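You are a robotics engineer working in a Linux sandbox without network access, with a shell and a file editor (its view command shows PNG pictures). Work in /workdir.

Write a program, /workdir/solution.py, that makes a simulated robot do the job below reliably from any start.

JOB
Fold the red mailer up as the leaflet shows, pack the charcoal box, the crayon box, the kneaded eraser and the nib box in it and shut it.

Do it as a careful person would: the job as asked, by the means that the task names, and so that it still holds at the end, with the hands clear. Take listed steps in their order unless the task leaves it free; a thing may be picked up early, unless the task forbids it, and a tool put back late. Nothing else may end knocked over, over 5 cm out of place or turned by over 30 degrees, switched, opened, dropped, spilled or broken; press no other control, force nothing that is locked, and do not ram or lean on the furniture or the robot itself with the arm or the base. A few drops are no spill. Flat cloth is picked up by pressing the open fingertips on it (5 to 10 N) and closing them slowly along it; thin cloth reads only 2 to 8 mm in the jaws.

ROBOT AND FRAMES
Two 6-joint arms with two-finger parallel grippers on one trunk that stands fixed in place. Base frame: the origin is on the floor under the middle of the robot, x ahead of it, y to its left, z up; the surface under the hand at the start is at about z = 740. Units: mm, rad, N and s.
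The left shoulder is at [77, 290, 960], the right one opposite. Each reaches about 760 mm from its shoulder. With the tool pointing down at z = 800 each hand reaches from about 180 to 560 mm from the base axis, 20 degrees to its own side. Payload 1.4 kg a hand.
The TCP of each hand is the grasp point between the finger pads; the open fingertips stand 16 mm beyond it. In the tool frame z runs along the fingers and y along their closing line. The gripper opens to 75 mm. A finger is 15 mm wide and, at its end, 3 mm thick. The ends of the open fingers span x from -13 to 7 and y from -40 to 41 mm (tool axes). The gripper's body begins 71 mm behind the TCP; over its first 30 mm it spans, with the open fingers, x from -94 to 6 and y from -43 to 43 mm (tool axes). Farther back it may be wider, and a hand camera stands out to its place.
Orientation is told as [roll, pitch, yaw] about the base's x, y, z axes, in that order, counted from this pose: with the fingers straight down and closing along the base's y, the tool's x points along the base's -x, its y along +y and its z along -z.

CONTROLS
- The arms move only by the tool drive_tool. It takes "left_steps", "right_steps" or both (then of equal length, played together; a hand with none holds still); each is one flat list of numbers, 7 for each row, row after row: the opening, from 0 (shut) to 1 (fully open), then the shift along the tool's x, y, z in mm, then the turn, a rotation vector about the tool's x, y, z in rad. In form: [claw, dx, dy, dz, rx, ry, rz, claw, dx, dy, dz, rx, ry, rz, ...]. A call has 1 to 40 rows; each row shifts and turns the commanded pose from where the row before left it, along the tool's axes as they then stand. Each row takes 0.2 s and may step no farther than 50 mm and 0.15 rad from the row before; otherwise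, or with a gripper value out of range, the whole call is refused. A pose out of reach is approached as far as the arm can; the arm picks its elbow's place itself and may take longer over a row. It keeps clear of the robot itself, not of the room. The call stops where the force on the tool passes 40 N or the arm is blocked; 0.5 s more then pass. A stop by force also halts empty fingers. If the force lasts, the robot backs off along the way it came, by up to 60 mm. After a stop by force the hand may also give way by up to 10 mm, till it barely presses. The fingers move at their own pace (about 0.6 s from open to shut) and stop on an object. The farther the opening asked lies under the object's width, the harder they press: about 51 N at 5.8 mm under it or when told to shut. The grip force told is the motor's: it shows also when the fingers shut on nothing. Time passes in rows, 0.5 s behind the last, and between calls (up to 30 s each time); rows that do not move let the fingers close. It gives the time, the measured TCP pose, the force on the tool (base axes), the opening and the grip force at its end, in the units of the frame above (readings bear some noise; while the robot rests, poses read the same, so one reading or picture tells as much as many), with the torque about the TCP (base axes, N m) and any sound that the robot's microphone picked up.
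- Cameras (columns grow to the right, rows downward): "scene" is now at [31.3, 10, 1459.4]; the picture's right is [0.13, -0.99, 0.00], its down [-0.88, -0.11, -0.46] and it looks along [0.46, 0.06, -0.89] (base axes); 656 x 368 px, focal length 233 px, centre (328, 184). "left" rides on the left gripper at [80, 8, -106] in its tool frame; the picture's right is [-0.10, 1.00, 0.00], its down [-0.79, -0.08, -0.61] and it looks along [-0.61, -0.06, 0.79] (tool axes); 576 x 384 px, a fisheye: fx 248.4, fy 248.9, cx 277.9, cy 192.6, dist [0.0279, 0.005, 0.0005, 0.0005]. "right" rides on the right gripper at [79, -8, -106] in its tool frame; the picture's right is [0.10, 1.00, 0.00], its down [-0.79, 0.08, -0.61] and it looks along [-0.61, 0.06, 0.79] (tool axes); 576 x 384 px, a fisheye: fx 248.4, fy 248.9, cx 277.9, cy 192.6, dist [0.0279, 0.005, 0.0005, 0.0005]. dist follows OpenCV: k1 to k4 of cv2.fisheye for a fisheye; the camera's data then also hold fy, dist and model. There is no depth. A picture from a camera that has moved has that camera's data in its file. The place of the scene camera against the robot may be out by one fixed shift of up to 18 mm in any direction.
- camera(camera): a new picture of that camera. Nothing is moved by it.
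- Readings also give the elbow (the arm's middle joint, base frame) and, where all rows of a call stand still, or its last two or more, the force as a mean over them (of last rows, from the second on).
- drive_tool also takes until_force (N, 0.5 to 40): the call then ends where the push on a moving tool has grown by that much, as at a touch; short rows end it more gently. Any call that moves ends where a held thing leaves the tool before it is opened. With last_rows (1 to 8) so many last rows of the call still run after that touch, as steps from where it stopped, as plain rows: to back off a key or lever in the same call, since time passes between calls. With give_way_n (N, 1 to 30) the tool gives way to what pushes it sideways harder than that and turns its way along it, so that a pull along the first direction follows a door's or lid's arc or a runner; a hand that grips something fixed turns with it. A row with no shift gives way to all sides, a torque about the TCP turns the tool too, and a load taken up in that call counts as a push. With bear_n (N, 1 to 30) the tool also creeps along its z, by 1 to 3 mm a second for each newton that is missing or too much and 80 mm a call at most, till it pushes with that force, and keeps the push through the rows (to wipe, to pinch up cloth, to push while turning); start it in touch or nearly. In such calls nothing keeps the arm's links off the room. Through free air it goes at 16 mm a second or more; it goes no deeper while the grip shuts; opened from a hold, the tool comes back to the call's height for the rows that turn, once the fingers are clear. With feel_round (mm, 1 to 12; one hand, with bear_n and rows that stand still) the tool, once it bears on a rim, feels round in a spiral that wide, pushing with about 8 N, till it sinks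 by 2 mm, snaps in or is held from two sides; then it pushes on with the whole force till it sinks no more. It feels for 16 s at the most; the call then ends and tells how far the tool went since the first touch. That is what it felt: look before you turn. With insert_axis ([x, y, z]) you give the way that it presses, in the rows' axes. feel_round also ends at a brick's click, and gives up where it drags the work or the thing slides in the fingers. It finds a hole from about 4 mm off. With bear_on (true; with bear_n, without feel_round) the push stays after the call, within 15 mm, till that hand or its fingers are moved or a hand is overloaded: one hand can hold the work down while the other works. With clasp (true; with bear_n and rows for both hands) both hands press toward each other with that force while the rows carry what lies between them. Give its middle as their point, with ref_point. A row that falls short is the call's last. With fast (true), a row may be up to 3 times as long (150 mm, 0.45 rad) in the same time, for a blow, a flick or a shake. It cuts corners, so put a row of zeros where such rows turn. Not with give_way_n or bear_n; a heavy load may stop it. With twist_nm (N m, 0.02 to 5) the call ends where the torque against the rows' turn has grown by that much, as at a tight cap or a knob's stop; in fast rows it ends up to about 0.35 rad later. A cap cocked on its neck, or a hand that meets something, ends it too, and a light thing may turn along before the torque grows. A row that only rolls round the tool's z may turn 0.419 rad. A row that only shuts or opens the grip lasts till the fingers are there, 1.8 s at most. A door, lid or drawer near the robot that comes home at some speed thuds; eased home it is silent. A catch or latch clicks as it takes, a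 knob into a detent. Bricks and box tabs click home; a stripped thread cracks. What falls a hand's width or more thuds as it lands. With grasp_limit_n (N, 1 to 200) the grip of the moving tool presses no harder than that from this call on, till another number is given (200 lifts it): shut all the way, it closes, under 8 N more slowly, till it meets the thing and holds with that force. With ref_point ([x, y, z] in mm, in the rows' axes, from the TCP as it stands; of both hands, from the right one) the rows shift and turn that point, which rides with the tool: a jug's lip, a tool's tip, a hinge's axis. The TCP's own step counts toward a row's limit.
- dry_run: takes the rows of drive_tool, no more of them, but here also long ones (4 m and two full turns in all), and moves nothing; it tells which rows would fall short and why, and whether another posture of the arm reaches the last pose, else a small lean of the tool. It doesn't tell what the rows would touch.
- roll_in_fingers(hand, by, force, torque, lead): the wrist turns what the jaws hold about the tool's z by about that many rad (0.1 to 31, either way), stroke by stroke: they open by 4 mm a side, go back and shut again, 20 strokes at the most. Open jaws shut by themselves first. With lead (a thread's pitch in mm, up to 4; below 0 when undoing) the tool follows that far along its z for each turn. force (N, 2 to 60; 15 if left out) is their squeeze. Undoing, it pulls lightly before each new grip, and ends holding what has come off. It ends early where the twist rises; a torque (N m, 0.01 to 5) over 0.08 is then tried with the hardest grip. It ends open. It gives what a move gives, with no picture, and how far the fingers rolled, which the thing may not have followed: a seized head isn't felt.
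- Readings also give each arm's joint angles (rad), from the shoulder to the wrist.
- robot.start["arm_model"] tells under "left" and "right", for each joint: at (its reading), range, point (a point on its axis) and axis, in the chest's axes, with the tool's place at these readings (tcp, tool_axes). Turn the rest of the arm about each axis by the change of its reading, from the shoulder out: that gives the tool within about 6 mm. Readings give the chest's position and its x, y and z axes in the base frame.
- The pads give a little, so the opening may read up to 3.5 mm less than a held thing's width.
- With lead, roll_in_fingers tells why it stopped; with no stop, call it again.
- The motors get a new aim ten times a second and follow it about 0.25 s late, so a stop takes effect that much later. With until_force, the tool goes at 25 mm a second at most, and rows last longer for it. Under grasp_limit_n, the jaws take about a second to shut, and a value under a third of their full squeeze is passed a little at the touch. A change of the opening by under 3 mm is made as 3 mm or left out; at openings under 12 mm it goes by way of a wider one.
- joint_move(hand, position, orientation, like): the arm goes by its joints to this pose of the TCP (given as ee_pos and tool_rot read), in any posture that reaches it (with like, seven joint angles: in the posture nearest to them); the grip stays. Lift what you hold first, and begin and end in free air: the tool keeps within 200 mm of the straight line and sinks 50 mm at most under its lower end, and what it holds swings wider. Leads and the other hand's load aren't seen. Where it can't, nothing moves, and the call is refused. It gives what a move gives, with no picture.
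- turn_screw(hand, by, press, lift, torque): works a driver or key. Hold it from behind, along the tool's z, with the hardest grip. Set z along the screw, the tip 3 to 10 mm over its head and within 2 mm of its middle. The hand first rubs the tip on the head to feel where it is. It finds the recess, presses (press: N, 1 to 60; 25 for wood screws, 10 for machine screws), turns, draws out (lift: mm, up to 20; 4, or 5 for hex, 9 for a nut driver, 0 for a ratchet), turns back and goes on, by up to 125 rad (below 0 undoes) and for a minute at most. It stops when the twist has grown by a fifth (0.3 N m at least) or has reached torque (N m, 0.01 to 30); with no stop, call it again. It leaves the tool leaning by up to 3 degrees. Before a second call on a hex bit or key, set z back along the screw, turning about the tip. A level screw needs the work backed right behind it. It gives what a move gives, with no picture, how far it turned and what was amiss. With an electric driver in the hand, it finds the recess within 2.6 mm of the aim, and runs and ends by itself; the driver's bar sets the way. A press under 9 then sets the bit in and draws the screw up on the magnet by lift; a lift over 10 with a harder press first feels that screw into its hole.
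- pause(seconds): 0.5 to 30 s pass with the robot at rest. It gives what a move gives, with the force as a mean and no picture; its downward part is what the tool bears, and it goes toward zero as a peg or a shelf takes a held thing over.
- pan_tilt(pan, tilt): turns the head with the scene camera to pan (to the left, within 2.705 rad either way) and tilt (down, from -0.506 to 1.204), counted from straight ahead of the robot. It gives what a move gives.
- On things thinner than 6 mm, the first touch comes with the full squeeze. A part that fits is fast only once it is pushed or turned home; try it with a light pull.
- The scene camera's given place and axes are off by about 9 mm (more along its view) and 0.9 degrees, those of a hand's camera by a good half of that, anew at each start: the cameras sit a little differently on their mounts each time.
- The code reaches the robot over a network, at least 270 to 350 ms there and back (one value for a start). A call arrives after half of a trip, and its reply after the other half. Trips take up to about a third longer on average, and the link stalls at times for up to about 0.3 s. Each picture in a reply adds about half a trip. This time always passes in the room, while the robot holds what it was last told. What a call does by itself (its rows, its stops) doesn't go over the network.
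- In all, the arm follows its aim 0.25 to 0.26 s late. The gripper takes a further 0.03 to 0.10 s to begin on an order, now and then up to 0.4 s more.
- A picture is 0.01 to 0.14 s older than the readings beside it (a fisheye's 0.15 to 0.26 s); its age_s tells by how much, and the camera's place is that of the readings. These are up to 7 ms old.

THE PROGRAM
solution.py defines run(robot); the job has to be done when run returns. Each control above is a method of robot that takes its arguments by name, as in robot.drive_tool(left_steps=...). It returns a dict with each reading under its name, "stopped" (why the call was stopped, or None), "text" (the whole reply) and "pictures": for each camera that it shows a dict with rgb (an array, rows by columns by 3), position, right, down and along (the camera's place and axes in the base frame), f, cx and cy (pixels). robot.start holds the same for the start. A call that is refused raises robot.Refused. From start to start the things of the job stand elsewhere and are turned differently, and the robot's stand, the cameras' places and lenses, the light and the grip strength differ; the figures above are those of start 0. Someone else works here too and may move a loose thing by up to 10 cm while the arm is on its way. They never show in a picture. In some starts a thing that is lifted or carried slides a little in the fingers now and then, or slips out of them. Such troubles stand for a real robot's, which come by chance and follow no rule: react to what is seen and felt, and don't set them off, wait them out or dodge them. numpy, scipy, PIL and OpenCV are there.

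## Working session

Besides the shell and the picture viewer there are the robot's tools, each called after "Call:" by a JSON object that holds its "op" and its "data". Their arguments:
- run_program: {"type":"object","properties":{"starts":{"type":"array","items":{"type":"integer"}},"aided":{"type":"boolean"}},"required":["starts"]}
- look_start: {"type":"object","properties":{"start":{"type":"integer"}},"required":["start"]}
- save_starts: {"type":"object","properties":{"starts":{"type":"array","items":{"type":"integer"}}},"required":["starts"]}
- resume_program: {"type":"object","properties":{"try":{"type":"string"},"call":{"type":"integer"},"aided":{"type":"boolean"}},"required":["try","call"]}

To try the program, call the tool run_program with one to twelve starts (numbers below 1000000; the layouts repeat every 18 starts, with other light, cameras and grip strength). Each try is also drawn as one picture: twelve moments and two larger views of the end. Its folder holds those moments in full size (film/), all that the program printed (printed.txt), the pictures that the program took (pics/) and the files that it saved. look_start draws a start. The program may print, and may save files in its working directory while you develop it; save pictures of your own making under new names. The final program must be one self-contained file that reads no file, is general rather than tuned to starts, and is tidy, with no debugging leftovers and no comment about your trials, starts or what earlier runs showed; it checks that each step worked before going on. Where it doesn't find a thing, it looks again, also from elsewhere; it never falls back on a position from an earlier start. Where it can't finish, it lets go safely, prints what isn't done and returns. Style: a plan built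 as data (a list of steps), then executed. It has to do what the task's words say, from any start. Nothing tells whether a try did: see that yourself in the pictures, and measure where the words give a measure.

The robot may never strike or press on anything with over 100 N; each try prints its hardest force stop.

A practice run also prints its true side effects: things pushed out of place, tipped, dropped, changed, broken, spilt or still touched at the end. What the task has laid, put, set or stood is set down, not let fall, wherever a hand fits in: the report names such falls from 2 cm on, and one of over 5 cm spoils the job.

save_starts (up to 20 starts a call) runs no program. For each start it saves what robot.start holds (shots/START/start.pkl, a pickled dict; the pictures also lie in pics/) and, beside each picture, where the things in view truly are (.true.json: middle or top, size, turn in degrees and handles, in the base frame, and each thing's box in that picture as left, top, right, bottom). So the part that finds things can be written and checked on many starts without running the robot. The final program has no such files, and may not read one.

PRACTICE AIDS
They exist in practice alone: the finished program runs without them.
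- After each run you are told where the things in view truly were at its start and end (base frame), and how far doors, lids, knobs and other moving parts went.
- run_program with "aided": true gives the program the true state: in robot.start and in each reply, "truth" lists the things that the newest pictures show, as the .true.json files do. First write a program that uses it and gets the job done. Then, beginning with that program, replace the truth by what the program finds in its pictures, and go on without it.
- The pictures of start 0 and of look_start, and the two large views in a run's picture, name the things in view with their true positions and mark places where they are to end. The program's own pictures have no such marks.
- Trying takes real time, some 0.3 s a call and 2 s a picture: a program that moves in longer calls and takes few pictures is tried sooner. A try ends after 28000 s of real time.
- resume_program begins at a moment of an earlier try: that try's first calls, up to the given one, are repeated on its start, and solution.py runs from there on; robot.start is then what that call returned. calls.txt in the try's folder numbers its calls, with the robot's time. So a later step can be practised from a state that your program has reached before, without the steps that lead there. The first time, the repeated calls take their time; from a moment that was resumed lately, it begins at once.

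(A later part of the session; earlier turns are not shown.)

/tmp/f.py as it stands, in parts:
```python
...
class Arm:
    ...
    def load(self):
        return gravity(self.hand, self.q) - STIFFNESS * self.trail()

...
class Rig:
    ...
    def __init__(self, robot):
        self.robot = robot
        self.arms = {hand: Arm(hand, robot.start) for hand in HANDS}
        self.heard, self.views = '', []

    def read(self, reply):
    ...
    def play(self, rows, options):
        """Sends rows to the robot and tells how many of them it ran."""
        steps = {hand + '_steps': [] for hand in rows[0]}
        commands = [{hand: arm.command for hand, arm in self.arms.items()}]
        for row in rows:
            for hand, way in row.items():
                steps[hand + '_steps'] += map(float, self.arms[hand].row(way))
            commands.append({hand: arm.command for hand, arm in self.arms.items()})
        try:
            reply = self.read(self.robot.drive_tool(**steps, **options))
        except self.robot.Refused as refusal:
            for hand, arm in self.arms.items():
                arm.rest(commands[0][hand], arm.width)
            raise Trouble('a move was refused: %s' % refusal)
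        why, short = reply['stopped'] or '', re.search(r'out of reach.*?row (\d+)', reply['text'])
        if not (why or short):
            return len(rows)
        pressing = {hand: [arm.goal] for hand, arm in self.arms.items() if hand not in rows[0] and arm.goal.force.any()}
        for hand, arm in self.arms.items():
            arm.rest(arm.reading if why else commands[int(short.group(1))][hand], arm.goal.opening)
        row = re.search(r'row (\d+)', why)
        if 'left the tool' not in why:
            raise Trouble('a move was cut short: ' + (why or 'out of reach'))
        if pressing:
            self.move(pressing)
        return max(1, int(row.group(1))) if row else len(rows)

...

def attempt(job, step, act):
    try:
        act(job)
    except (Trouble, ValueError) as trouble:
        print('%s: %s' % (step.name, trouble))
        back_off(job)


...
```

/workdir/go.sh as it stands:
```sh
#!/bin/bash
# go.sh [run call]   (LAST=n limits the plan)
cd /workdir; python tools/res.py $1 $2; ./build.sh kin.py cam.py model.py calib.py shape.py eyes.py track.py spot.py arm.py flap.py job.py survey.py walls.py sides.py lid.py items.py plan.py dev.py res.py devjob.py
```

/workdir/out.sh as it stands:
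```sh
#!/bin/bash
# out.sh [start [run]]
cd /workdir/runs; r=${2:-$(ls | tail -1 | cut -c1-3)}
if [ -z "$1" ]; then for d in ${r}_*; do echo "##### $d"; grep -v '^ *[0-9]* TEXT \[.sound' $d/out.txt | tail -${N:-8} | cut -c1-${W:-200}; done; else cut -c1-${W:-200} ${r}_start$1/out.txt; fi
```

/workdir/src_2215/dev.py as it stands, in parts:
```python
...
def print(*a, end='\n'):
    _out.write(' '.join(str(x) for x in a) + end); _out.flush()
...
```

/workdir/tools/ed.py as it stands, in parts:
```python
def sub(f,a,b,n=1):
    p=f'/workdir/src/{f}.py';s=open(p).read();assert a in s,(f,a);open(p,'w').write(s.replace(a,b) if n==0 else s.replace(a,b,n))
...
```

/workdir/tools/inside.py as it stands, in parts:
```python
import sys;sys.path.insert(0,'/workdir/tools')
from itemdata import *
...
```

```bash
cd /workdir && python - <<'EOF'
import pickle,glob,collections
c=collections.Counter()
for d in sorted(glob.glob('/workdir/runs/09[48]_*')):
    log,_=pickle.load(open(d+'/log.pkl','rb'))
    for i,(n,kw,r) in enumerate(log):
        if r.get('stopped'): print(d[-2:],i,{k:len(v)//7 for k,v in kw.items() if 'steps' in k},r['stopped'][:60 if c['x'] else 400],[round(x*75) for k,v in kw.items() if 'steps' in k for x in v[::7]]);c['x']+=1
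EOF
./out.sh 52 | grep -A14 "pack the nib" | head -24; ./out.sh 51 | grep -A6 "left wing flat\|turn the front"
```

```text
21 269 {'left_steps': 26} stopped in row 3 (right hand): the force on the tool passed its limit at 40 N (the readings are from after the stop); the commanded pose is now the measured one [15, 15, 15, 15, 15, 15, 15, 15, 8, 8, 8, 8, 8, 8, 8, 8, 8, 8, 8, 8, 8, 8, 8, 8, 8, 8]
22 79 {'left_steps': 6} stopped in row 1 (left hand): the held thing left the tool;  [0, 0, 0, 0, 0, 0]
22 156 {'left_steps': 15} stopped in row 1 (right hand): the force on the tool passed  [40, 40, 40, 40, 40, 40, 40, 40, 40, 40, 40, 40, 40, 40, 40]
22 267 {'left_steps': 8} stopped in row 4 (left hand): the held thing left the tool;  [16, 16, 16, 16, 0, 0, 0, 0]
22 302 {'right_steps': 8} stopped in row 4 (right hand): the held thing left the tool; [16, 16, 16, 16, 0, 0, 0, 0]
24 225 {'left_steps': 7} stopped in row 3 (left hand): the held thing left the tool;  [16, 16, 16, 16, 0, 0, 0]
24 262 {'right_steps': 7} stopped in row 4 (right hand): the held thing left the tool; [16, 16, 16, 16, 0, 0, 0]
26 248 {'left_steps': 7} stopped in row 3 (left hand): the held thing left the tool;  [16, 16, 16, 16, 0, 0, 0]
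26 252 {'left_steps': 27} stopped in row 13 (left hand): the held thing left the tool; [15, 15, 15, 15, 15, 15, 15, 15, 15, 9, 9, 9, 9, 9, 9, 9, 9, 9, 9, 9, 9, 9, 9, 9, 9, 9, 9]
26 286 {'right_steps': 7} stopped in row 3 (right hand): the held thing left the tool; [16, 16, 16, 16, 0, 0, 0]
28 159 {'left_steps': 24} stopped in row 21 (right hand): the force on the tool passed [22, 22, 22, 22, 22, 22, 22, 22, 22, 22, 9, 9, 9, 9, 0, 0, 0, 0, 0, 0, 0, 0, 0, 0]
28 330 {'right_steps': 26} stopped in row 12 (right hand): the held thing left the tool [15, 15, 15, 15, 15, 15, 15, 15, 8, 8, 8, 8, 8, 8, 8, 8, 8, 8, 8, 8, 8, 8, 8, 8, 8, 8]
28 333 {'right_steps': 27} stopped in row 13 (right hand): the held thing left the tool [15, 15, 15, 15, 15, 15, 15, 15, 15, 9, 9, 9, 9, 9, 9, 9, 9, 9, 9, 9, 9, 9, 9, 9, 9, 9, 9]
28 335 {'right_steps': 14} stopped in row 2 (right hand): the held thing left the tool; [9, 9, 9, 9, 9, 9, 9, 9, 9, 9, 9, 9, 9, 9]
31 303 {'left_steps': 26} stopped in row 16 (left hand): the held thing left the tool; [15, 15, 15, 15, 15, 15, 15, 15, 8, 8, 8, 8, 8, 8, 8, 8, 8, 8, 8, 8, 8, 8, 8, 8, 8, 8]
31 306 {'left_steps': 27} stopped in row 18 (left hand): the held thing left the tool; [15, 15, 15, 15, 15, 15, 15, 15, 15, 9, 9, 9, 9, 9, 9, 9, 9, 9, 9, 9, 9, 9, 9, 9, 9, 9, 9]
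31 341 {'right_steps': 26} stopped in row 6 (left hand): the force on the tool passed i [15, 15, 15, 15, 15, 15, 15, 15, 8, 8, 8, 8, 8, 8, 8, 8, 8, 8, 8, 8, 8, 8, 8, 8, 8, 8]
34 274 {'left_steps': 8} stopped in row 3 (left hand): the held thing left the tool;  [16, 16, 16, 16, 0, 0, 0, 0]
36 284 {'left_steps': 8} stopped in row 4 (left hand): the held thing left the tool;  [16, 16, 16, 16, 0, 0, 0, 0]
37 271 {'left_steps': 8} stopped in row 4 (left hand): the held thing left the tool;  [16, 16, 16, 16, 0, 0, 0, 0]
38 238 {'left_steps': 8} stopped in row 4 (left hand): the held thing left the tool;  [16, 16, 16, 16, 0, 0, 0, 0]
38 273 {'right_steps': 8} stopped in row 3 (right hand): the held thing left the tool; [16, 16, 16, 16, 0, 0, 0, 0]
39 268 {'left_steps': 7} stopped in row 4 (left hand): the held thing left the tool;  [16, 16, 16, 16, 0, 0, 0]
39 272 {'left_steps': 27} stopped in row 13 (left hand): the held thing left the tool; [15, 15, 15, 15, 15, 15, 15, 15, 15, 9, 9, 9, 9, 9, 9, 9, 9, 9, 9, 9, 9, 9, 9, 9, 9, 9, 9]
39 307 {'right_steps': 7} stopped in row 4 (right hand): the held thing left the tool; [16, 16, 16, 16, 0, 0, 0]
39 310 {'right_steps': 26} stopped in row 14 (right hand): the held thing left the tool [15, 15, 15, 15, 15, 15, 15, 15, 8, 8, 8, 8, 8, 8, 8, 8, 8, 8, 8, 8, 8, 8, 8, 8, 8, 8]
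39 313 {'right_steps': 27} stopped in row 12 (right hand): the held thing left the tool [15, 15, 15, 15, 15, 15, 15, 15, 15, 9, 9, 9, 9, 9, 9, 9, 9, 9, 9, 9, 9, 9, 9, 9, 9, 9, 9]
41 262 {'left_steps': 7} stopped in row 4 (left hand): the held thing left the tool;  [16, 16, 16, 16, 0, 0, 0]
41 297 {'right_steps': 8} stopped in row 3 (right hand): the held thing left the tool; [16, 16, 16, 16, 0, 0, 0, 0]
43 272 {'right_steps': 7} stopped in row 4 (right hand): the held thing left the tool; [16, 16, 16, 16, 0, 0, 0]
45 139 {'right_steps': 24} stopped in row 5 (right hand): the held thing left the tool; [0, 0, 0, 0, 0, 0, 0, 0, 0, 0, 0, 0, 0, 0, 0, 0, 0, 0, 0, 0, 0, 0, 0, 0]
47 289 {'left_steps': 8} stopped in row 4 (left hand): the held thing left the tool;  [16, 16, 16, 16, 0, 0, 0, 0]
47 292 {'left_steps': 26} stopped in row 13 (left hand): the held thing left the tool; [15, 15, 15, 15, 15, 15, 15, 15, 8, 8, 8, 8, 8, 8, 8, 8, 8, 8, 8, 8, 8, 8, 8, 8, 8, 8]
47 295 {'left_steps': 27} stopped in row 22 (left hand): the held thing left the tool; [15, 15, 15, 15, 15, 15, 15, 15, 15, 9, 9, 9, 9, 9, 9, 9, 9, 9, 9, 9, 9, 9, 9, 9, 9, 9, 9]
47 329 {'right_steps': 8} stopped in row 3 (right hand): the held thing left the tool; [16, 16, 16, 16, 0, 0, 0, 0]
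47 333 {'right_steps': 27} stopped in row 13 (right hand): the held thing left the tool [15, 15, 15, 15, 15, 15, 15, 15, 15, 9, 9, 9, 9, 9, 9, 9, 9, 9, 9, 9, 9, 9, 9, 9, 9, 9, 9]
50 165 {'left_steps': 23} stopped in row 21 (right hand): the force on the tool passed [22, 22, 22, 22, 22, 22, 22, 22, 22, 22, 9, 9, 9, 9, 0, 0, 0, 0, 0, 0, 0, 0, 0]
50 178 {'left_steps': 23} stopped in row 21 (right hand): the force on the tool passed [22, 22, 22, 22, 22, 22, 22, 22, 22, 22, 9, 9, 9, 9, 0, 0, 0, 0, 0, 0, 0, 0, 0]
50 310 {'left_steps': 8} stopped in row 4 (left hand): the held thing left the tool;  [16, 16, 16, 16, 0, 0, 0, 0]
50 345 {'right_steps': 7} stopped in row 4 (right hand): the held thing left the tool; [16, 16, 16, 16, 0, 0, 0]
50 348 {'right_steps': 26} stopped in row 14 (right hand): the held thing left the tool [15, 15, 15, 15, 15, 15, 15, 15, 8, 8, 8, 8, 8, 8, 8, 8, 8, 8, 8, 8, 8, 8, 8, 8, 8, 8]
51 303 {'right_steps': 26} stopped in row 9 (left hand): the force on the tool passed i [15, 15, 15, 15, 15, 15, 15, 15, 8, 8, 8, 8, 8, 8, 8, 8, 8, 8, 8, 8, 8, 8, 8, 8, 8, 8]
52 275 {'left_steps': 7} stopped in row 3 (left hand): the held thing left the tool;  [16, 16, 16, 16, 0, 0, 0]
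52 310 {'right_steps': 8} stopped in row 4 (right hand): the held thing left the tool; [16, 16, 16, 16, 0, 0, 0, 0]
== 392 pack the nib box t=1148
pack the nib box: the nib box is not seen where it was
    ['pack:1967', 'bring_in:1941', 'pick:1868']
 403 look q 0.87 moved [0 0 0] 
== 403 pack the nib box t=1171
    seek nib box inside ['s'] 0.01 [418.   54.2   0. ] err [0. 0. 0.]
 416 look q 0.87 moved [0 0 0] 
 419 look q 0.87 moved [0 0 0] 
    seek nib box inside ['s'] 0.01 [419.1  54.6   0. ] err [0. 0. 0.]
== 419 pack the nib box t=1207
    seek nib box inside ['s'] 0.01 [419.1  54.6   0. ] err [0. 0. 0.]
 435 look q 0.86 moved [0 0 0] 
== 435 pack the charcoal box t=1249
 451 look q 0.84 moved [0 0 0] 
== 451 pack the crayon box t=1285
 467 look q 0.83 moved [0 0 0] 
    seek crayon box inside ['s'] 0.65 [421.  -38.4   3.1] err [0. 0. 0.]
== 467 shut the lid t=1320
 469 hold l off [ 0 -1 -3] F [  0   0 -17] w 13.3
 471 touch r off [ 1 -1  0] F [0 0 1] w 73.9
 472 lid51 r off [ 0 -3 -2] F [ 0 -2 -1] w 74.2
 473 squeezed r off [  0 -12  -6] F [ 0  2 -3] w 30.7
 474 in r off [ 1 -9 -1] F [ 0  2 -5] w 30.7
 475 free r off [ 1 -2 -1] F [ 0  0 -3] w 45.2
== 138 press the left wing flat t=425
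 140 flat l off [-3  2 -1] F [  0   0 -18] w 55.4
 146 look q 0.88 moved [ 1 -2 -1] {'wing L': 29}
== 146 press the left wing flat t=449
 148 flat l off [-4  1  0] F [  0   0 -18] w 56.2
 154 look q 0.88 moved [0 0 0] {'wing L': 9}
== 154 lift the front wall's edge t=472
 157 closed r off [-5  2  1] F [  0   7 -20] w 66.3
 158 pry r off [-6  0  0] F [  0   6 -21] w 53.4
 164 look q 0.86 moved [1 4 0] {'front': 16}
--
== 202 turn the front wall to the robot t=628
 212 look q 0.92 moved [ 1 -1  1] 
== 212 turn the front wall to the robot t=654
 222 look q 0.92 moved [-1  0  1] 
== 222 fold the right front ear in t=678
 228 look q 0.90 moved [0 1 0] 
 230 ear r off [-1 -6 -1] F [ 0 -1  1] w 0.0
 235 look q 0.88 moved [0 1 0] {'front ear R': 87}
== 235 fold the right back ear in t=716
```

```bash
cd /workdir && cat > /tmp/e.py <<'EOF'
import sys;sys.path.insert(0,'/workdir/tools')
from ed import *
sub('arm',"        self.heard, self.views = '', []\n","        self.heard, self.views, self.jolts = '', [], 0\n")
sub('arm','''        """Sends rows to the robot and tells how many of them it ran."""''','''        """Sends rows to the robot and tells how many it ran. A jolt at the hand that holds the work down may pass."""''')
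sub('arm',"""        if 'left the tool' not in why:
""","""        jolted = any('(%s hand): the force' % hand in why and np.linalg.norm(reply[hand + '_force']) < 10
                     for hand in pressing)
        self.jolts += jolted
        if 'left the tool' not in why and not (jolted and self.jolts < 3):
""")
sub('plan',"""def attempt(job, step, act):
    try:
""","""def attempt(job, step, act):
    job.jolts = 0
    try:
""")
EOF
python /tmp/e.py; python tools/final.py /tmp/f.py; ./go.sh; grep -n -A32 "def play" src/arm.py | tail -18; python - <<'EOF'
import pickle
log,_=pickle.load(open('/workdir/runs/098_start52/log.pkl','rb'))
for i in range(404,412):
    n,kw,r=log[i];print(i,n,list(kw),r.get('right_ee_pos'),r.get('right_grip_width'),r.get('stopped'),[l for l in r['text'].split('\n') if 'sound' in l or 'thud' in l])
EOF
```

```text
unused set()
undefined set()
twice set()
2099 lines; over 120: 0 over 132: []
no doc []
151-        if not (why or short):
152-            return len(rows)
153-        pressing = {hand: [arm.goal] for hand, arm in self.arms.items() if hand not in rows[0] and arm.goal.force.any()}
154-        for hand, arm in self.arms.items():
155-            arm.rest(arm.reading if why else commands[int(short.group(1))][hand], arm.goal.opening)
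156-        row = re.search(r'row (\d+)', why)
157-        jolted = any('(%s hand): the force' % hand in why and np.linalg.norm(reply[hand + '_force']) < 10
158-                     for hand in pressing)
159-        self.jolts += jolted
160-        if 'left the tool' not in why and not (jolted and self.jolts < 3):
161-            raise Trouble('a move was cut short: ' + (why or 'out of reach'))
162-        if pressing:
163-            self.move(pressing)
164-        return max(1, int(row.group(1))) if row else len(rows)
165-
166-    def settle(self, hand):
167-        """Sends a hand that is in free air outright to the pose that its rows should have added up to."""
168-        command = self.arms[hand].command
404 drive_tool ['right_steps'] [255.4, -397.0, 805.3] 75.1 None []
405 camera ['camera'] None None None []
406 drive_tool ['right_steps'] [253.6, -396.2, 761.0] 75.1 None []
407 drive_tool ['right_steps', 'grasp_limit_n'] [252.2, -394.7, 758.6] 51.3 None []
408 drive_tool ['right_steps'] [255.9, -396.2, 783.8] 51.3 None []
409 drive_tool ['right_steps'] [371.8, -381.4, 779.9] 51.3 None []
410 drive_tool ['right_steps'] [372.2, -381.4, 758.5] 51.3 None []
411 drive_tool ['right_steps', 'grasp_limit_n'] [374.2, -380.7, 810.7] 73.4 None []
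```

Call:
{"op": "run_program", "data": {"starts": [38,50,53,40,42,44,46,48,49,54,55,56]}}

```text
start 38: the program ran to its end; ended at 1259 s after 463 calls; force stops 0; side effects: none; picture: runs/099_start38/film.png
truly, at the start (base frame, mm): red mailer middle [465.0, 150.0, 741.0], turned -43.0 degrees; charcoal box middle [525.0, 444.0, 748.0], turned 3.0 degrees; red mailer inside top [468.0, 153.0, 743.0], turned -43.0 degrees; crayon box middle [671.0, -55.0, 748.0], turned 101.0 degrees; kneaded eraser middle [395.0, 415.0, 748.0], turned -29.0 degrees; nib box middle [432.0, -204.0, 748.0], turned -159.0 degrees; red mailer left inner wall middle [330.0, 275.0, 741.0], turned to -0.0 degrees (shut 90.0, open 0.0); red mailer left wall top middle [352.0, 255.0, 741.0], turned to -0.0 degrees (shut 90.0, open 0.0); red mailer left back ear middle [431.0, 286.0, 741.0], turned to 0.0 degrees (shut 90.0, open 0.0); red mailer left outer wall middle [373.0, 235.0, 741.0], turned to -0.0 degrees (shut 90.0, open 0.0); bent leg middle [409.0, -583.0, 751.0], turned -95.0 degrees; red mailer left lid wing middle [493.0, 335.0, 741.0], turned to 0.0 degrees (shut 90.0, open 0.0); red mailer left front ear middle [327.0, 174.0, 741.0], turned to -0.0 degrees (shut 90.0, open 0.0); straight arm middle [539.0, -521.0, 747.0], turned -84.0 degrees; red mailer back wall middle [518.0, 207.0, 741.0], turned to -0.0 degrees (shut 90.0, open 0.0); red mailer lid middle [570.0, 262.0, 741.0], turned to -0.0 degrees (shut 90.0, open 0.0)
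truly, at the end (base frame, mm): red mailer right wall top middle [406.0, -104.0, 794.0], turned to 94.7 degrees (shut 90.0, open 0.0); red mailer left wall top middle [417.0, 86.0, 794.0], turned to 94.9 degrees (shut 90.0, open 0.0); red mailer right outer wall middle [405.0, -107.0, 768.0], turned to 89.5 degrees (shut 90.0, open 0.0); red mailer right inner wall middle [406.0, -100.0, 768.0], turned to 84.5 degrees (shut 90.0, open 0.0); red mailer right lid wing middle [407.0, -96.0, 773.0], turned to 89.4 degrees (shut 90.0, open 0.0); red mailer left outer wall middle [417.0, 89.0, 768.0], turned to 89.5 degrees (shut 90.0, open 0.0); red mailer left inner wall middle [416.0, 82.0, 768.0], turned to 84.3 degrees (shut 90.0, open 0.0); red mailer left lid wing middle [417.0, 76.0, 773.0], turned to 94.7 degrees (shut 90.0, open 0.0); red mailer lid middle [412.0, -9.0, 792.0], turned to 91.3 degrees (shut 90.0, open 0.0); bent leg middle [409.0, -583.0, 751.0], turned -95.0 degrees; red mailer front wall middle [359.0, -6.0, 768.0], turned to 89.3 degrees (shut 90.0, open 0.0); red mailer tuck flap middle [362.0, -6.0, 767.0], turned to 88.2 degrees (shut 90.0, open 0.0); straight arm middle [539.0, -521.0, 747.0], turned -84.0 degrees; red mailer back wall middle [462.0, -12.0, 768.0], turned to 91.2 degrees (shut 90.0, open 0.0)
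truly, parts that move: red mailer left inner wall turns from 90 (shut) to 0 (open) degrees: -0 at the start, -0 to 111.6 on the way, 84.3 at the end; red mailer left wall top turns from 90 (shut) to 0 (open) degrees: -0 at the start, -0 to 95 on the way, 94.9 at the end; red mailer left back ear turns from 90 (shut) to 0 (open) degrees: 0 at the start, -25.8 to 142.4 on the way, 89.4 at the end; red mailer left outer wall turns from 90 (shut) to 0 (open) degrees: -0 at the start, -0 to 90.5 on the way, 89.5 at the end; red mailer left lid wing turns from 90 (shut) to 0 (open) degrees: 0 at the start, 0 to 163.5 on the way, 94.7 at the end; red mailer left front ear turns from 90 (shut) to 0 (open) degrees: -0 at the start, -0 to 142 on the way, 89.4 at the end; red mailer back wall turns from 90 (shut) to 0 (open) degrees: -0 at the start, -0 to 145.5 on the way, 91.2 at the end; red mailer lid turns from 90 (shut) to 0 (open) degrees: -0 at the start, -63.7 to 91.4 on the way, 91.3 at the end

start 50: the program ran to its end; ended at 1314 s after 460 calls; force stops 1, the hardest at 40 N; side effects: none; picture: runs/099_start50/film.png
truly, at the start (base frame, mm): red mailer middle [431.0, -78.0, 741.0], turned -97.0 degrees; charcoal box middle [469.0, 217.0, 748.0], turned 41.0 degrees; red mailer inside top [435.0, -79.0, 743.0], turned -97.0 degrees; crayon box middle [454.0, -370.0, 748.0], turned -86.0 degrees; kneaded eraser middle [350.0, 185.0, 748.0], turned -41.0 degrees; nib box middle [304.0, -336.0, 748.0], turned 71.0 degrees; red mailer right front ear middle [341.0, -186.0, 741.0], turned to -0.0 degrees (shut 90.0, open 0.0); red mailer right wall top middle [413.0, -232.0, 741.0], turned to -0.0 degrees (shut 90.0, open 0.0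); red mailer right inner wall middle [410.0, -261.0, 741.0], turned to 0.0 degrees (shut 90.0, open 0.0); red mailer right outer wall middle [417.0, -202.0, 741.0], turned to -0.0 degrees (shut 90.0, open 0.0); red mailer left front ear middle [368.0, 47.0, 741.0], turned to -0.0 degrees (shut 90.0, open 0.0); red mailer front wall middle [353.0, -69.0, 741.0], turned to 0.0 degrees (shut 90.0, open 0.0); red mailer right back ear middle [494.0, -203.0, 741.0], turned to 0.0 degrees (shut 90.0, open 0.0); red mailer left outer wall middle [445.0, 46.0, 741.0], turned to -0.0 degrees (shut 90.0, open 0.0); red mailer left wall top middle [448.0, 76.0, 741.0], turned to -0.0 degrees (shut 90.0, open 0.0); red mailer left inner wall middle [452.0, 104.0, 741.0], turned to 0.0 degrees (shut 90.0, open 0.0)
truly, at the end (base frame, mm): red mailer right wall top middle [401.0, -96.0, 794.0], turned to 94.7 degrees (shut 90.0, open 0.0); red mailer left wall top middle [414.0, 94.0, 794.0], turned to 94.9 degrees (shut 90.0, open 0.0); red mailer right outer wall middle [401.0, -99.0, 768.0], turned to 89.5 degrees (shut 90.0, open 0.0); red mailer right inner wall middle [401.0, -92.0, 768.0], turned to 84.5 degrees (shut 90.0, open 0.0); red mailer right lid wing middle [402.0, -88.0, 773.0], turned to 88.8 degrees (shut 90.0, open 0.0); red mailer left outer wall middle [414.0, 97.0, 768.0], turned to 89.5 degrees (shut 90.0, open 0.0); red mailer left inner wall middle [414.0, 90.0, 768.0], turned to 84.3 degrees (shut 90.0, open 0.0); red mailer left lid wing middle [414.0, 84.0, 773.0], turned to 94.2 degrees (shut 90.0, open 0.0); red mailer lid middle [408.0, -1.0, 792.0], turned to 91.2 degrees (shut 90.0, open 0.0); red mailer front wall middle [356.0, 2.0, 768.0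], turned to 89.1 degrees (shut 90.0, open 0.0); red mailer tuck flap middle [359.0, 2.0, 767.0], turned to 88.4 degrees (shut 90.0, open 0.0); red mailer back wall middle [458.0, -5.0, 768.0], turned to 91.3 degrees (shut 90.0, open 0.0); straight arm middle [489.0, -671.0, 747.0], turned -84.0 degrees
truly, parts that move: red mailer right front ear turns from 90 (shut) to 0 (open) degrees: -0 at the start, -0 to 144 on the way, 89.4 at the end; red mailer right wall top turns from 90 (shut) to 0 (open) degrees: -0 at the start, -0 to 95 on the way, 94.7 at the end; red mailer right inner wall turns from 90 (shut) to 0 (open) degrees: 0 at the start, 0 to 111.5 on the way, 84.5 at the end; red mailer right outer wall turns from 90 (shut) to 0 (open) degrees: -0 at the start, -0 to 90.5 on the way, 89.5 at the end; red mailer left front ear turns from 90 (shut) to 0 (open) degrees: -0 at the start, -0 to 144.8 on the way, 89.4 at the end; red mailer front wall turns from 90 (shut) to 0 (open) degrees: 0 at the start, 0 to 94.9 on the way, 89.1 at the end; red mailer right back ear turns from 90 (shut) to 0 (open) degrees: 0 at the start, -27.9 to 141.1 on the way, 89.4 at the end; red mailer left outer wall turns from 90 (shut) to 0 (open) degrees: -0 at the start, -0 to 90.5 on the way, 89.5 at the end

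start 53: the program ran to its end; ended at 1271 s after 452 calls; force stops 0; side effects: none; picture: runs/099_start53/film.png
truly, at the start (base frame, mm): red mailer middle [464.0, 122.0, 741.0], turned -80.0 degrees; charcoal box middle [605.0, 360.0, 748.0], turned -178.0 degrees; red mailer inside top [468.0, 123.0, 743.0], turned -80.0 degrees; crayon box middle [377.0, -90.0, 748.0], turned -76.0 degrees; kneaded eraser middle [452.0, 421.0, 748.0], turned -174.0 degrees; nib box middle [500.0, -186.0, 748.0], turned 40.0 degrees; red mailer right front ear middle [408.0, -7.0, 741.0], turned to -0.0 degrees (shut 90.0, open 0.0); red mailer front wall middle [388.0, 109.0, 741.0], turned to 0.0 degrees (shut 90.0, open 0.0); red mailer right outer wall middle [485.0, -1.0, 741.0], turned to -0.0 degrees (shut 90.0, open 0.0); red mailer right wall top middle [490.0, -31.0, 741.0], turned to -0.0 degrees (shut 90.0, open 0.0); red mailer right inner wall middle [495.0, -59.0, 741.0], turned to 0.0 degrees (shut 90.0, open 0.0); red mailer left front ear middle [369.0, 224.0, 741.0], turned to -0.0 degrees (shut 90.0, open 0.0); red mailer left inner wall middle [433.0, 303.0, 741.0], turned to 0.0 degrees (shut 90.0, open 0.0); red mailer right back ear middle [559.0, 19.0, 741.0], turned to 0.0 degrees (shut 90.0, open 0.0); red mailer left wall top middle [438.0, 274.0, 741.0], turned to -0.0 degrees (shut 90.0, open 0.0); red mailer back wall middle [541.0, 135.0, 741.0], turned to -0.0 degrees (shut 90.0, open 0.0)
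truly, at the end (base frame, mm): red mailer right wall top middle [401.0, -105.0, 794.0], turned to 93.9 degrees (shut 90.0, open 0.0); red mailer right outer wall middle [401.0, -108.0, 768.0], turned to 89.5 degrees (shut 90.0, open 0.0); red mailer left wall top middle [411.0, 85.0, 794.0], turned to 94.2 degrees (shut 90.0, open 0.0); red mailer right inner wall middle [401.0, -101.0, 768.0], turned to 85.3 degrees (shut 90.0, open 0.0); red mailer right lid wing middle [402.0, -96.0, 773.0], turned to 91.8 degrees (shut 90.0, open 0.0); red mailer left outer wall middle [411.0, 89.0, 768.0], turned to 89.5 degrees (shut 90.0, open 0.0); red mailer left inner wall middle [411.0, 81.0, 768.0], turned to 85.0 degrees (shut 90.0, open 0.0); red mailer left lid wing middle [411.0, 76.0, 773.0], turned to 93.8 degrees (shut 90.0, open 0.0); red mailer lid middle [406.0, -10.0, 792.0], turned to 91.2 degrees (shut 90.0, open 0.0); red mailer front wall middle [354.0, -7.0, 768.0], turned to 89.2 degrees (shut 90.0, open 0.0); bent leg middle [409.0, -583.0, 751.0], turned -95.0 degrees; straight arm middle [539.0, -521.0, 747.0], turned -84.0 degrees; red mailer back wall middle [457.0, -12.0, 768.0], turned to 91.3 degrees (shut 90.0, open 0.0)
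truly, parts that move: red mailer right front ear turns from 90 (shut) to 0 (open) degrees: -0 at the start, -0 to 141 on the way, 89.4 at the end; red mailer front wall turns from 90 (shut) to 0 (open) degrees: 0 at the start, -1.2 to 94.1 on the way, 89.2 at the end; red mailer right outer wall turns from 90 (shut) to 0 (open) degrees: -0 at the start, -0 to 90.5 on the way, 89.5 at the end; red mailer right wall top turns from 90 (shut) to 0 (open) degrees: -0 at the start, -0 to 97.2 on the way, 93.9 at the end; red mailer right inner wall turns from 90 (shut) to 0 (open) degrees: 0 at the start, 0 to 110.8 on the way, 85.3 at the end; red mailer left front ear turns from 90 (shut) to 0 (open) degrees: -0 at the start, -0 to 146.4 on the way, 89.4 at the end; red mailer left inner wall turns from 90 (shut) to 0 (open) degrees: 0 at the start, 0 to 110.8 on the way, 85 at the end; red mailer right back ear turns from 90 (shut) to 0 (open) degrees: 0 at the start, -28.8 to 143.3 on the way, 89.4 at the end

start 40: the program ran to its end; ended at 1276 s after 453 calls; force stops 0; side effects: none; picture: runs/099_start40/film.png
truly, at the start (base frame, mm): red mailer middle [486.0, -78.0, 741.0], turned 139.0 degrees; charcoal box middle [588.0, 147.0, 748.0], turned -32.0 degrees; red mailer inside top [484.0, -81.0, 743.0], turned 139.0 degrees; crayon box middle [408.0, -434.0, 748.0], turned -154.0 degrees; kneaded eraser middle [657.0, 52.0, 748.0], turned -87.0 degrees; nib box middle [548.0, -340.0, 748.0], turned 42.0 degrees; red mailer tuck flap middle [339.0, -250.0, 741.0], turned to -0.0 degrees (shut 90.0, open 0.0); red mailer left lid wing middle [466.0, -265.0, 741.0], turned to 0.0 degrees (shut 90.0, open 0.0); red mailer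 lid middle [386.0, -195.0, 741.0], turned to -0.0 degrees (shut 90.0, open 0.0); bent leg middle [459.0, -783.0, 751.0], turned -95.0 degrees; red mailer right inner wall middle [347.0, 42.0, 741.0], turned to -0.0 degrees (shut 90.0, open 0.0); red mailer right lid wing middle [305.0, -127.0, 741.0], turned to 0.0 degrees (shut 90.0, open 0.0); red mailer right front ear middle [447.0, 57.0, 741.0], turned to -0.0 degrees (shut 90.0, open 0.0)
truly, at the end (base frame, mm): red mailer right wall top middle [409.0, -97.0, 794.0], turned to 94.7 degrees (shut 90.0, open 0.0); red mailer right outer wall middle [409.0, -100.0, 768.0], turned to 89.5 degrees (shut 90.0, open 0.0); red mailer left wall top middle [416.0, 94.0, 794.0], turned to 94.3 degrees (shut 90.0, open 0.0); red mailer right inner wall middle [409.0, -93.0, 768.0], turned to 84.5 degrees (shut 90.0, open 0.0); red mailer right lid wing middle [410.0, -89.0, 773.0], turned to 88.8 degrees (shut 90.0, open 0.0); red mailer left outer wall middle [416.0, 97.0, 768.0], turned to 89.5 degrees (shut 90.0, open 0.0); red mailer left inner wall middle [416.0, 90.0, 768.0], turned to 84.9 degrees (shut 90.0, open 0.0); red mailer left lid wing middle [416.0, 84.0, 773.0], turned to 93.5 degrees (shut 90.0, open 0.0); red mailer lid middle [413.0, -2.0, 792.0], turned to 91.4 degrees (shut 90.0, open 0.0); red mailer front wall middle [361.0, 0.0, 768.0], turned to 89.3 degrees (shut 90.0, open 0.0); red mailer tuck flap middle [364.0, 0.0, 767.0], turned to 88.1 degrees (shut 90.0, open 0.0); red mailer back wall middle [463.0, -3.0, 768.0], turned to 91.2 degrees (shut 90.0, open 0.0)
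truly, parts that move: red mailer tuck flap turns from 90 (shut) to 0 (open) degrees: -0 at the start, -25.9 to 139.8 on the way, 88.1 at the end; red mailer left lid wing turns from 90 (shut) to 0 (open) degrees: 0 at the start, 0 to 161.7 on the way, 93.5 at the end; red mailer lid turns from 90 (shut) to 0 (open) degrees: -0 at the start, -61.3 to 91.5 on the way, 91.4 at the end; red mailer right inner wall turns from 90 (shut) to 0 (open) degrees: -0 at the start, -0 to 109.6 on the way, 84.5 at the end; red mailer right lid wing turns from 90 (shut) to 0 (open) degrees: 0 at the start, 0 to 152.8 on the way, 88.8 at the end; red mailer right front ear turns from 90 (shut) to 0 (open) degrees: -0 at the start, -0 to 141.1 on the way, 89.4 at the end; red mailer left back ear turns from 90 (shut) to 0 (open) degrees: 0 at the start, -27.9 to 145 on the way, 89.4 at the end; red mailer back wall turns from 90 (shut) to 0 (open) degrees: -0 at the start, -0 to 146.8 on the way, 91.2 at the end

start 42: the program ran to its end; ended at 1422 s after 510 calls; force stops 2, the hardest at 40 N; side effects: none; picture: runs/099_start42/film.png
truly, at the start (base frame, mm): red mailer middle [442.0, -68.0, 741.0], turned 85.0 degrees; charcoal box middle [572.0, 246.0, 748.0], turned -21.0 degrees; red mailer inside top [438.0, -68.0, 743.0], turned 85.0 degrees; crayon box middle [498.0, -438.0, 748.0], turned 165.0 degrees; kneaded eraser middle [582.0, 108.0, 748.0], turned 13.0 degrees; nib box middle [353.0, -383.0, 748.0], turned 92.0 degrees; red mailer left back ear middle [355.0, -178.0, 741.0], turned to 0.0 degrees (shut 90.0, open 0.0); red mailer left lid wing middle [278.0, -159.0, 741.0], turned to 0.0 degrees (shut 90.0, open 0.0); red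 mailer left wall top middle [428.0, -222.0, 741.0], turned to -0.0 degrees (shut 90.0, open 0.0); red mailer left inner wall middle [425.0, -251.0, 741.0], turned to 0.0 degrees (shut 90.0, open 0.0); red mailer left outer wall middle [430.0, -193.0, 741.0], turned to -0.0 degrees (shut 90.0, open 0.0); red mailer back wall middle [364.0, -61.0, 741.0], turned to -0.0 degrees (shut 90.0, open 0.0); red mailer lid middle [288.0, -54.0, 741.0], turned to -0.0 degrees (shut 90.0, open 0.0); red mailer left front ear middle [507.0, -192.0, 741.0], turned to -0.0 degrees (shut 90.0, open 0.0); red mailer tuck flap middle [216.0, -47.0, 741.0], turned to -0.0 degrees (shut 90.0, open 0.0); red mailer front wall middle [519.0, -75.0, 741.0], turned to 0.0 degrees (shut 90.0, open 0.0)
truly, at the end (base frame, mm): red mailer middle [426.0, -8.0, 741.0], turned -73.0 degrees; charcoal box middle [428.0, 15.0, 751.0], turned 17.0 degrees; red mailer inside top [430.0, -7.0, 743.0], turned -73.0 degrees; crayon box middle [436.0, -33.0, 751.0], turned -162.0 degrees; kneaded eraser middle [413.0, 53.0, 751.0], turned 16.0 degrees; nib box middle [459.0, -75.0, 751.0], turned -159.0 degrees; red mailer left lid wing middle [413.0, 78.0, 832.0], turned to 94.0 degrees (shut 90.0, open 0.0); red mailer left wall top middle [398.0, 83.0, 794.0], turned to 94.4 degrees (shut 90.0, open 0.0); red mailer left outer wall middle [397.0, 86.0, 768.0], turned to 89.5 degrees (shut 90.0, open 0.0); red mailer right lid wing middle [467.0, -93.0, 832.0], turned to 70.7 degrees (shut 90.0, open 0.0); red mailer left inner wall middle [399.0, 79.0, 768.0], turned to 84.8 degrees (shut 90.0, open 0.0); red mailer right wall top middle [454.0, -99.0, 794.0], turned to 93.7 degrees (shut 90.0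, open 0.0); red mailer right outer wall middle [455.0, -102.0, 768.0], turned to 89.5 degrees (shut 90.0, open 0.0); red mailer right inner wall middle [453.0, -95.0, 768.0], turned to 85.5 degrees (shut 90.0, open 0.0); red mailer tuck flap middle [413.0, -12.0, 878.0], turned to 80.2 degrees (shut 90.0, open 0.0); red mailer front wall middle [377.0, -23.0, 768.0], turned to 90.0 degrees (shut 90.0, open 0.0)
truly, parts that move: red mailer left back ear turns from 90 (shut) to 0 (open) degrees: 0 at the start, -26.9 to 143.7 on the way, 89.4 at the end; red mailer left lid wing turns from 90 (shut) to 0 (open) degrees: 0 at the start, 0 to 162.5 on the way, 94 at the end; red mailer left wall top turns from 90 (shut) to 0 (open) degrees: -0 at the start, -0 to 95 on the way, 94.4 at the end; red mailer left inner wall turns from 90 (shut) to 0 (open) degrees: 0 at the start, 0 to 112.1 on the way, 84.8 at the end; red mailer left outer wall turns from 90 (shut) to 0 (open) degrees: -0 at the start, -0 to 90.5 on the way, 89.5 at the end; red mailer back wall turns from 90 (shut) to 0 (open) degrees: -0 at the start, -0 to 145.8 on the way, 89.5 at the end; red mailer lid turns from 90 (shut) to 0 (open) degrees: -0 at the start, -63 to 79.9 on the way, 26.2 at the end; red mailer left front ear turns from 90 (shut) to 0 (open) degrees: -0 at the start, -0 to 141.1 on the way, 89.4 at the end

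start 44: the program ran to its end; ended at 1219 s after 428 calls; force stops 0; side effects: none; picture: runs/099_start44/film.png
truly, at the start (base frame, mm): red mailer middle [409.0, 67.0, 741.0], turned 111.0 degrees; charcoal box middle [368.0, 353.0, 748.0], turned 37.0 degrees; red mailer inside top [405.0, 65.0, 743.0], turned 111.0 degrees; crayon box middle [407.0, -269.0, 748.0], turned 60.0 degrees; kneaded eraser middle [481.0, 293.0, 748.0], turned 76.0 degrees; nib box middle [485.0, -312.0, 748.0], turned -100.0 degrees; red mailer left lid wing middle [302.0, -88.0, 741.0], turned to 0.0 degrees (shut 90.0, open 0.0); red mailer left back ear middle [379.0, -70.0, 741.0], turned to 0.0 degrees (shut 90.0, open 0.0); red mailer lid middle [264.0, 11.0, 741.0], turned to -0.0 degrees (shut 90.0, open 0.0); red mailer left wall top middle [464.0, -78.0, 741.0], turned to -0.0 degrees (shut 90.0, open 0.0); red mailer tuck flap middle [196.0, -15.0, 741.0], turned to -0.0 degrees (shut 90.0, open 0.0); red mailer left outer wall middle [453.0, -50.0, 741.0], turned to -0.0 degrees (shut 90.0, open 0.0); red mailer left inner wall middle [474.0, -105.0, 741.0], turned to -0.0 degrees (shut 90.0, open 0.0); red mailer back wall middle [336.0, 39.0, 741.0], turned to -0.0 degrees (shut 90.0, open 0.0); red mailer left front ear middle [522.0, -15.0, 741.0], turned to -0.0 degrees (shut 90.0, open 0.0); red mailer right lid wing middle [226.0, 110.0, 741.0], turned to 0.0 degrees (shut 90.0, open 0.0)
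truly, at the end (base frame, mm): red mailer right wall top middle [407.0, -94.0, 794.0], turned to 94.7 degrees (shut 90.0, open 0.0); red mailer left wall top middle [421.0, 96.0, 794.0], turned to 94.9 degrees (shut 90.0, open 0.0); red mailer right outer wall middle [407.0, -97.0, 768.0], turned to 89.5 degrees (shut 90.0, open 0.0); red mailer right inner wall middle [408.0, -90.0, 768.0], turned to 84.5 degrees (shut 90.0, open 0.0); red mailer right lid wing middle [409.0, -85.0, 773.0], turned to 92.1 degrees (shut 90.0, open 0.0); red mailer left outer wall middle [421.0, 99.0, 768.0], turned to 89.5 degrees (shut 90.0, open 0.0); red mailer left inner wall middle [421.0, 92.0, 768.0], turned to 84.3 degrees (shut 90.0, open 0.0); red mailer left lid wing middle [421.0, 86.0, 773.0], turned to 94.5 degrees (shut 90.0, open 0.0); red mailer lid middle [415.0, 1.0, 792.0], turned to 91.3 degrees (shut 90.0, open 0.0); red mailer front wall middle [363.0, 5.0, 768.0], turned to 89.3 degrees (shut 90.0, open 0.0); red mailer tuck flap middle [366.0, 5.0, 767.0], turned to 88.2 degrees (shut 90.0, open 0.0); red mailer back wall middle [465.0, -3.0, 768.0], turned to 91.2 degrees (shut 90.0, open 0.0); straight arm middle [489.0, -671.0, 747.0], turned -84.0 degrees
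truly, parts that move: red mailer left lid wing turns from 90 (shut) to 0 (open) degrees: 0 at the start, 0 to 163.1 on the way, 94.5 at the end; red mailer left back ear turns from 90 (shut) to 0 (open) degrees: 0 at the start, -27.9 to 144.7 on the way, 89.4 at the end; red mailer lid turns from 90 (shut) to 0 (open) degrees: -0 at the start, -62.9 to 91.5 on the way, 91.3 at the end; red mailer left wall top turns from 90 (shut) to 0 (open) degrees: -0 at the start, -0 to 95.9 on the way, 94.9 at the end; red mailer tuck flap turns from 90 (shut) to 0 (open) degrees: -0 at the start, -24.8 to 140.8 on the way, 88.2 at the end; red mailer left outer wall turns from 90 (shut) to 0 (open) degrees: -0 at the start, -0 to 90.5 on the way, 89.5 at the end; red mailer left inner wall turns from 90 (shut) to 0 (open) degrees: -0 at the start, -0 to 111.3 on the way, 84.3 at the end; red mailer back wall turns from 90 (shut) to 0 (open) degrees: -0 at the start, -0 to 146.6 on the way, 91.2 at the end

start 46: the program ran to its end; ended at 1235 s after 442 calls; force stops 1, the hardest at 40 N; side effects: none; picture: runs/099_start46/film.png
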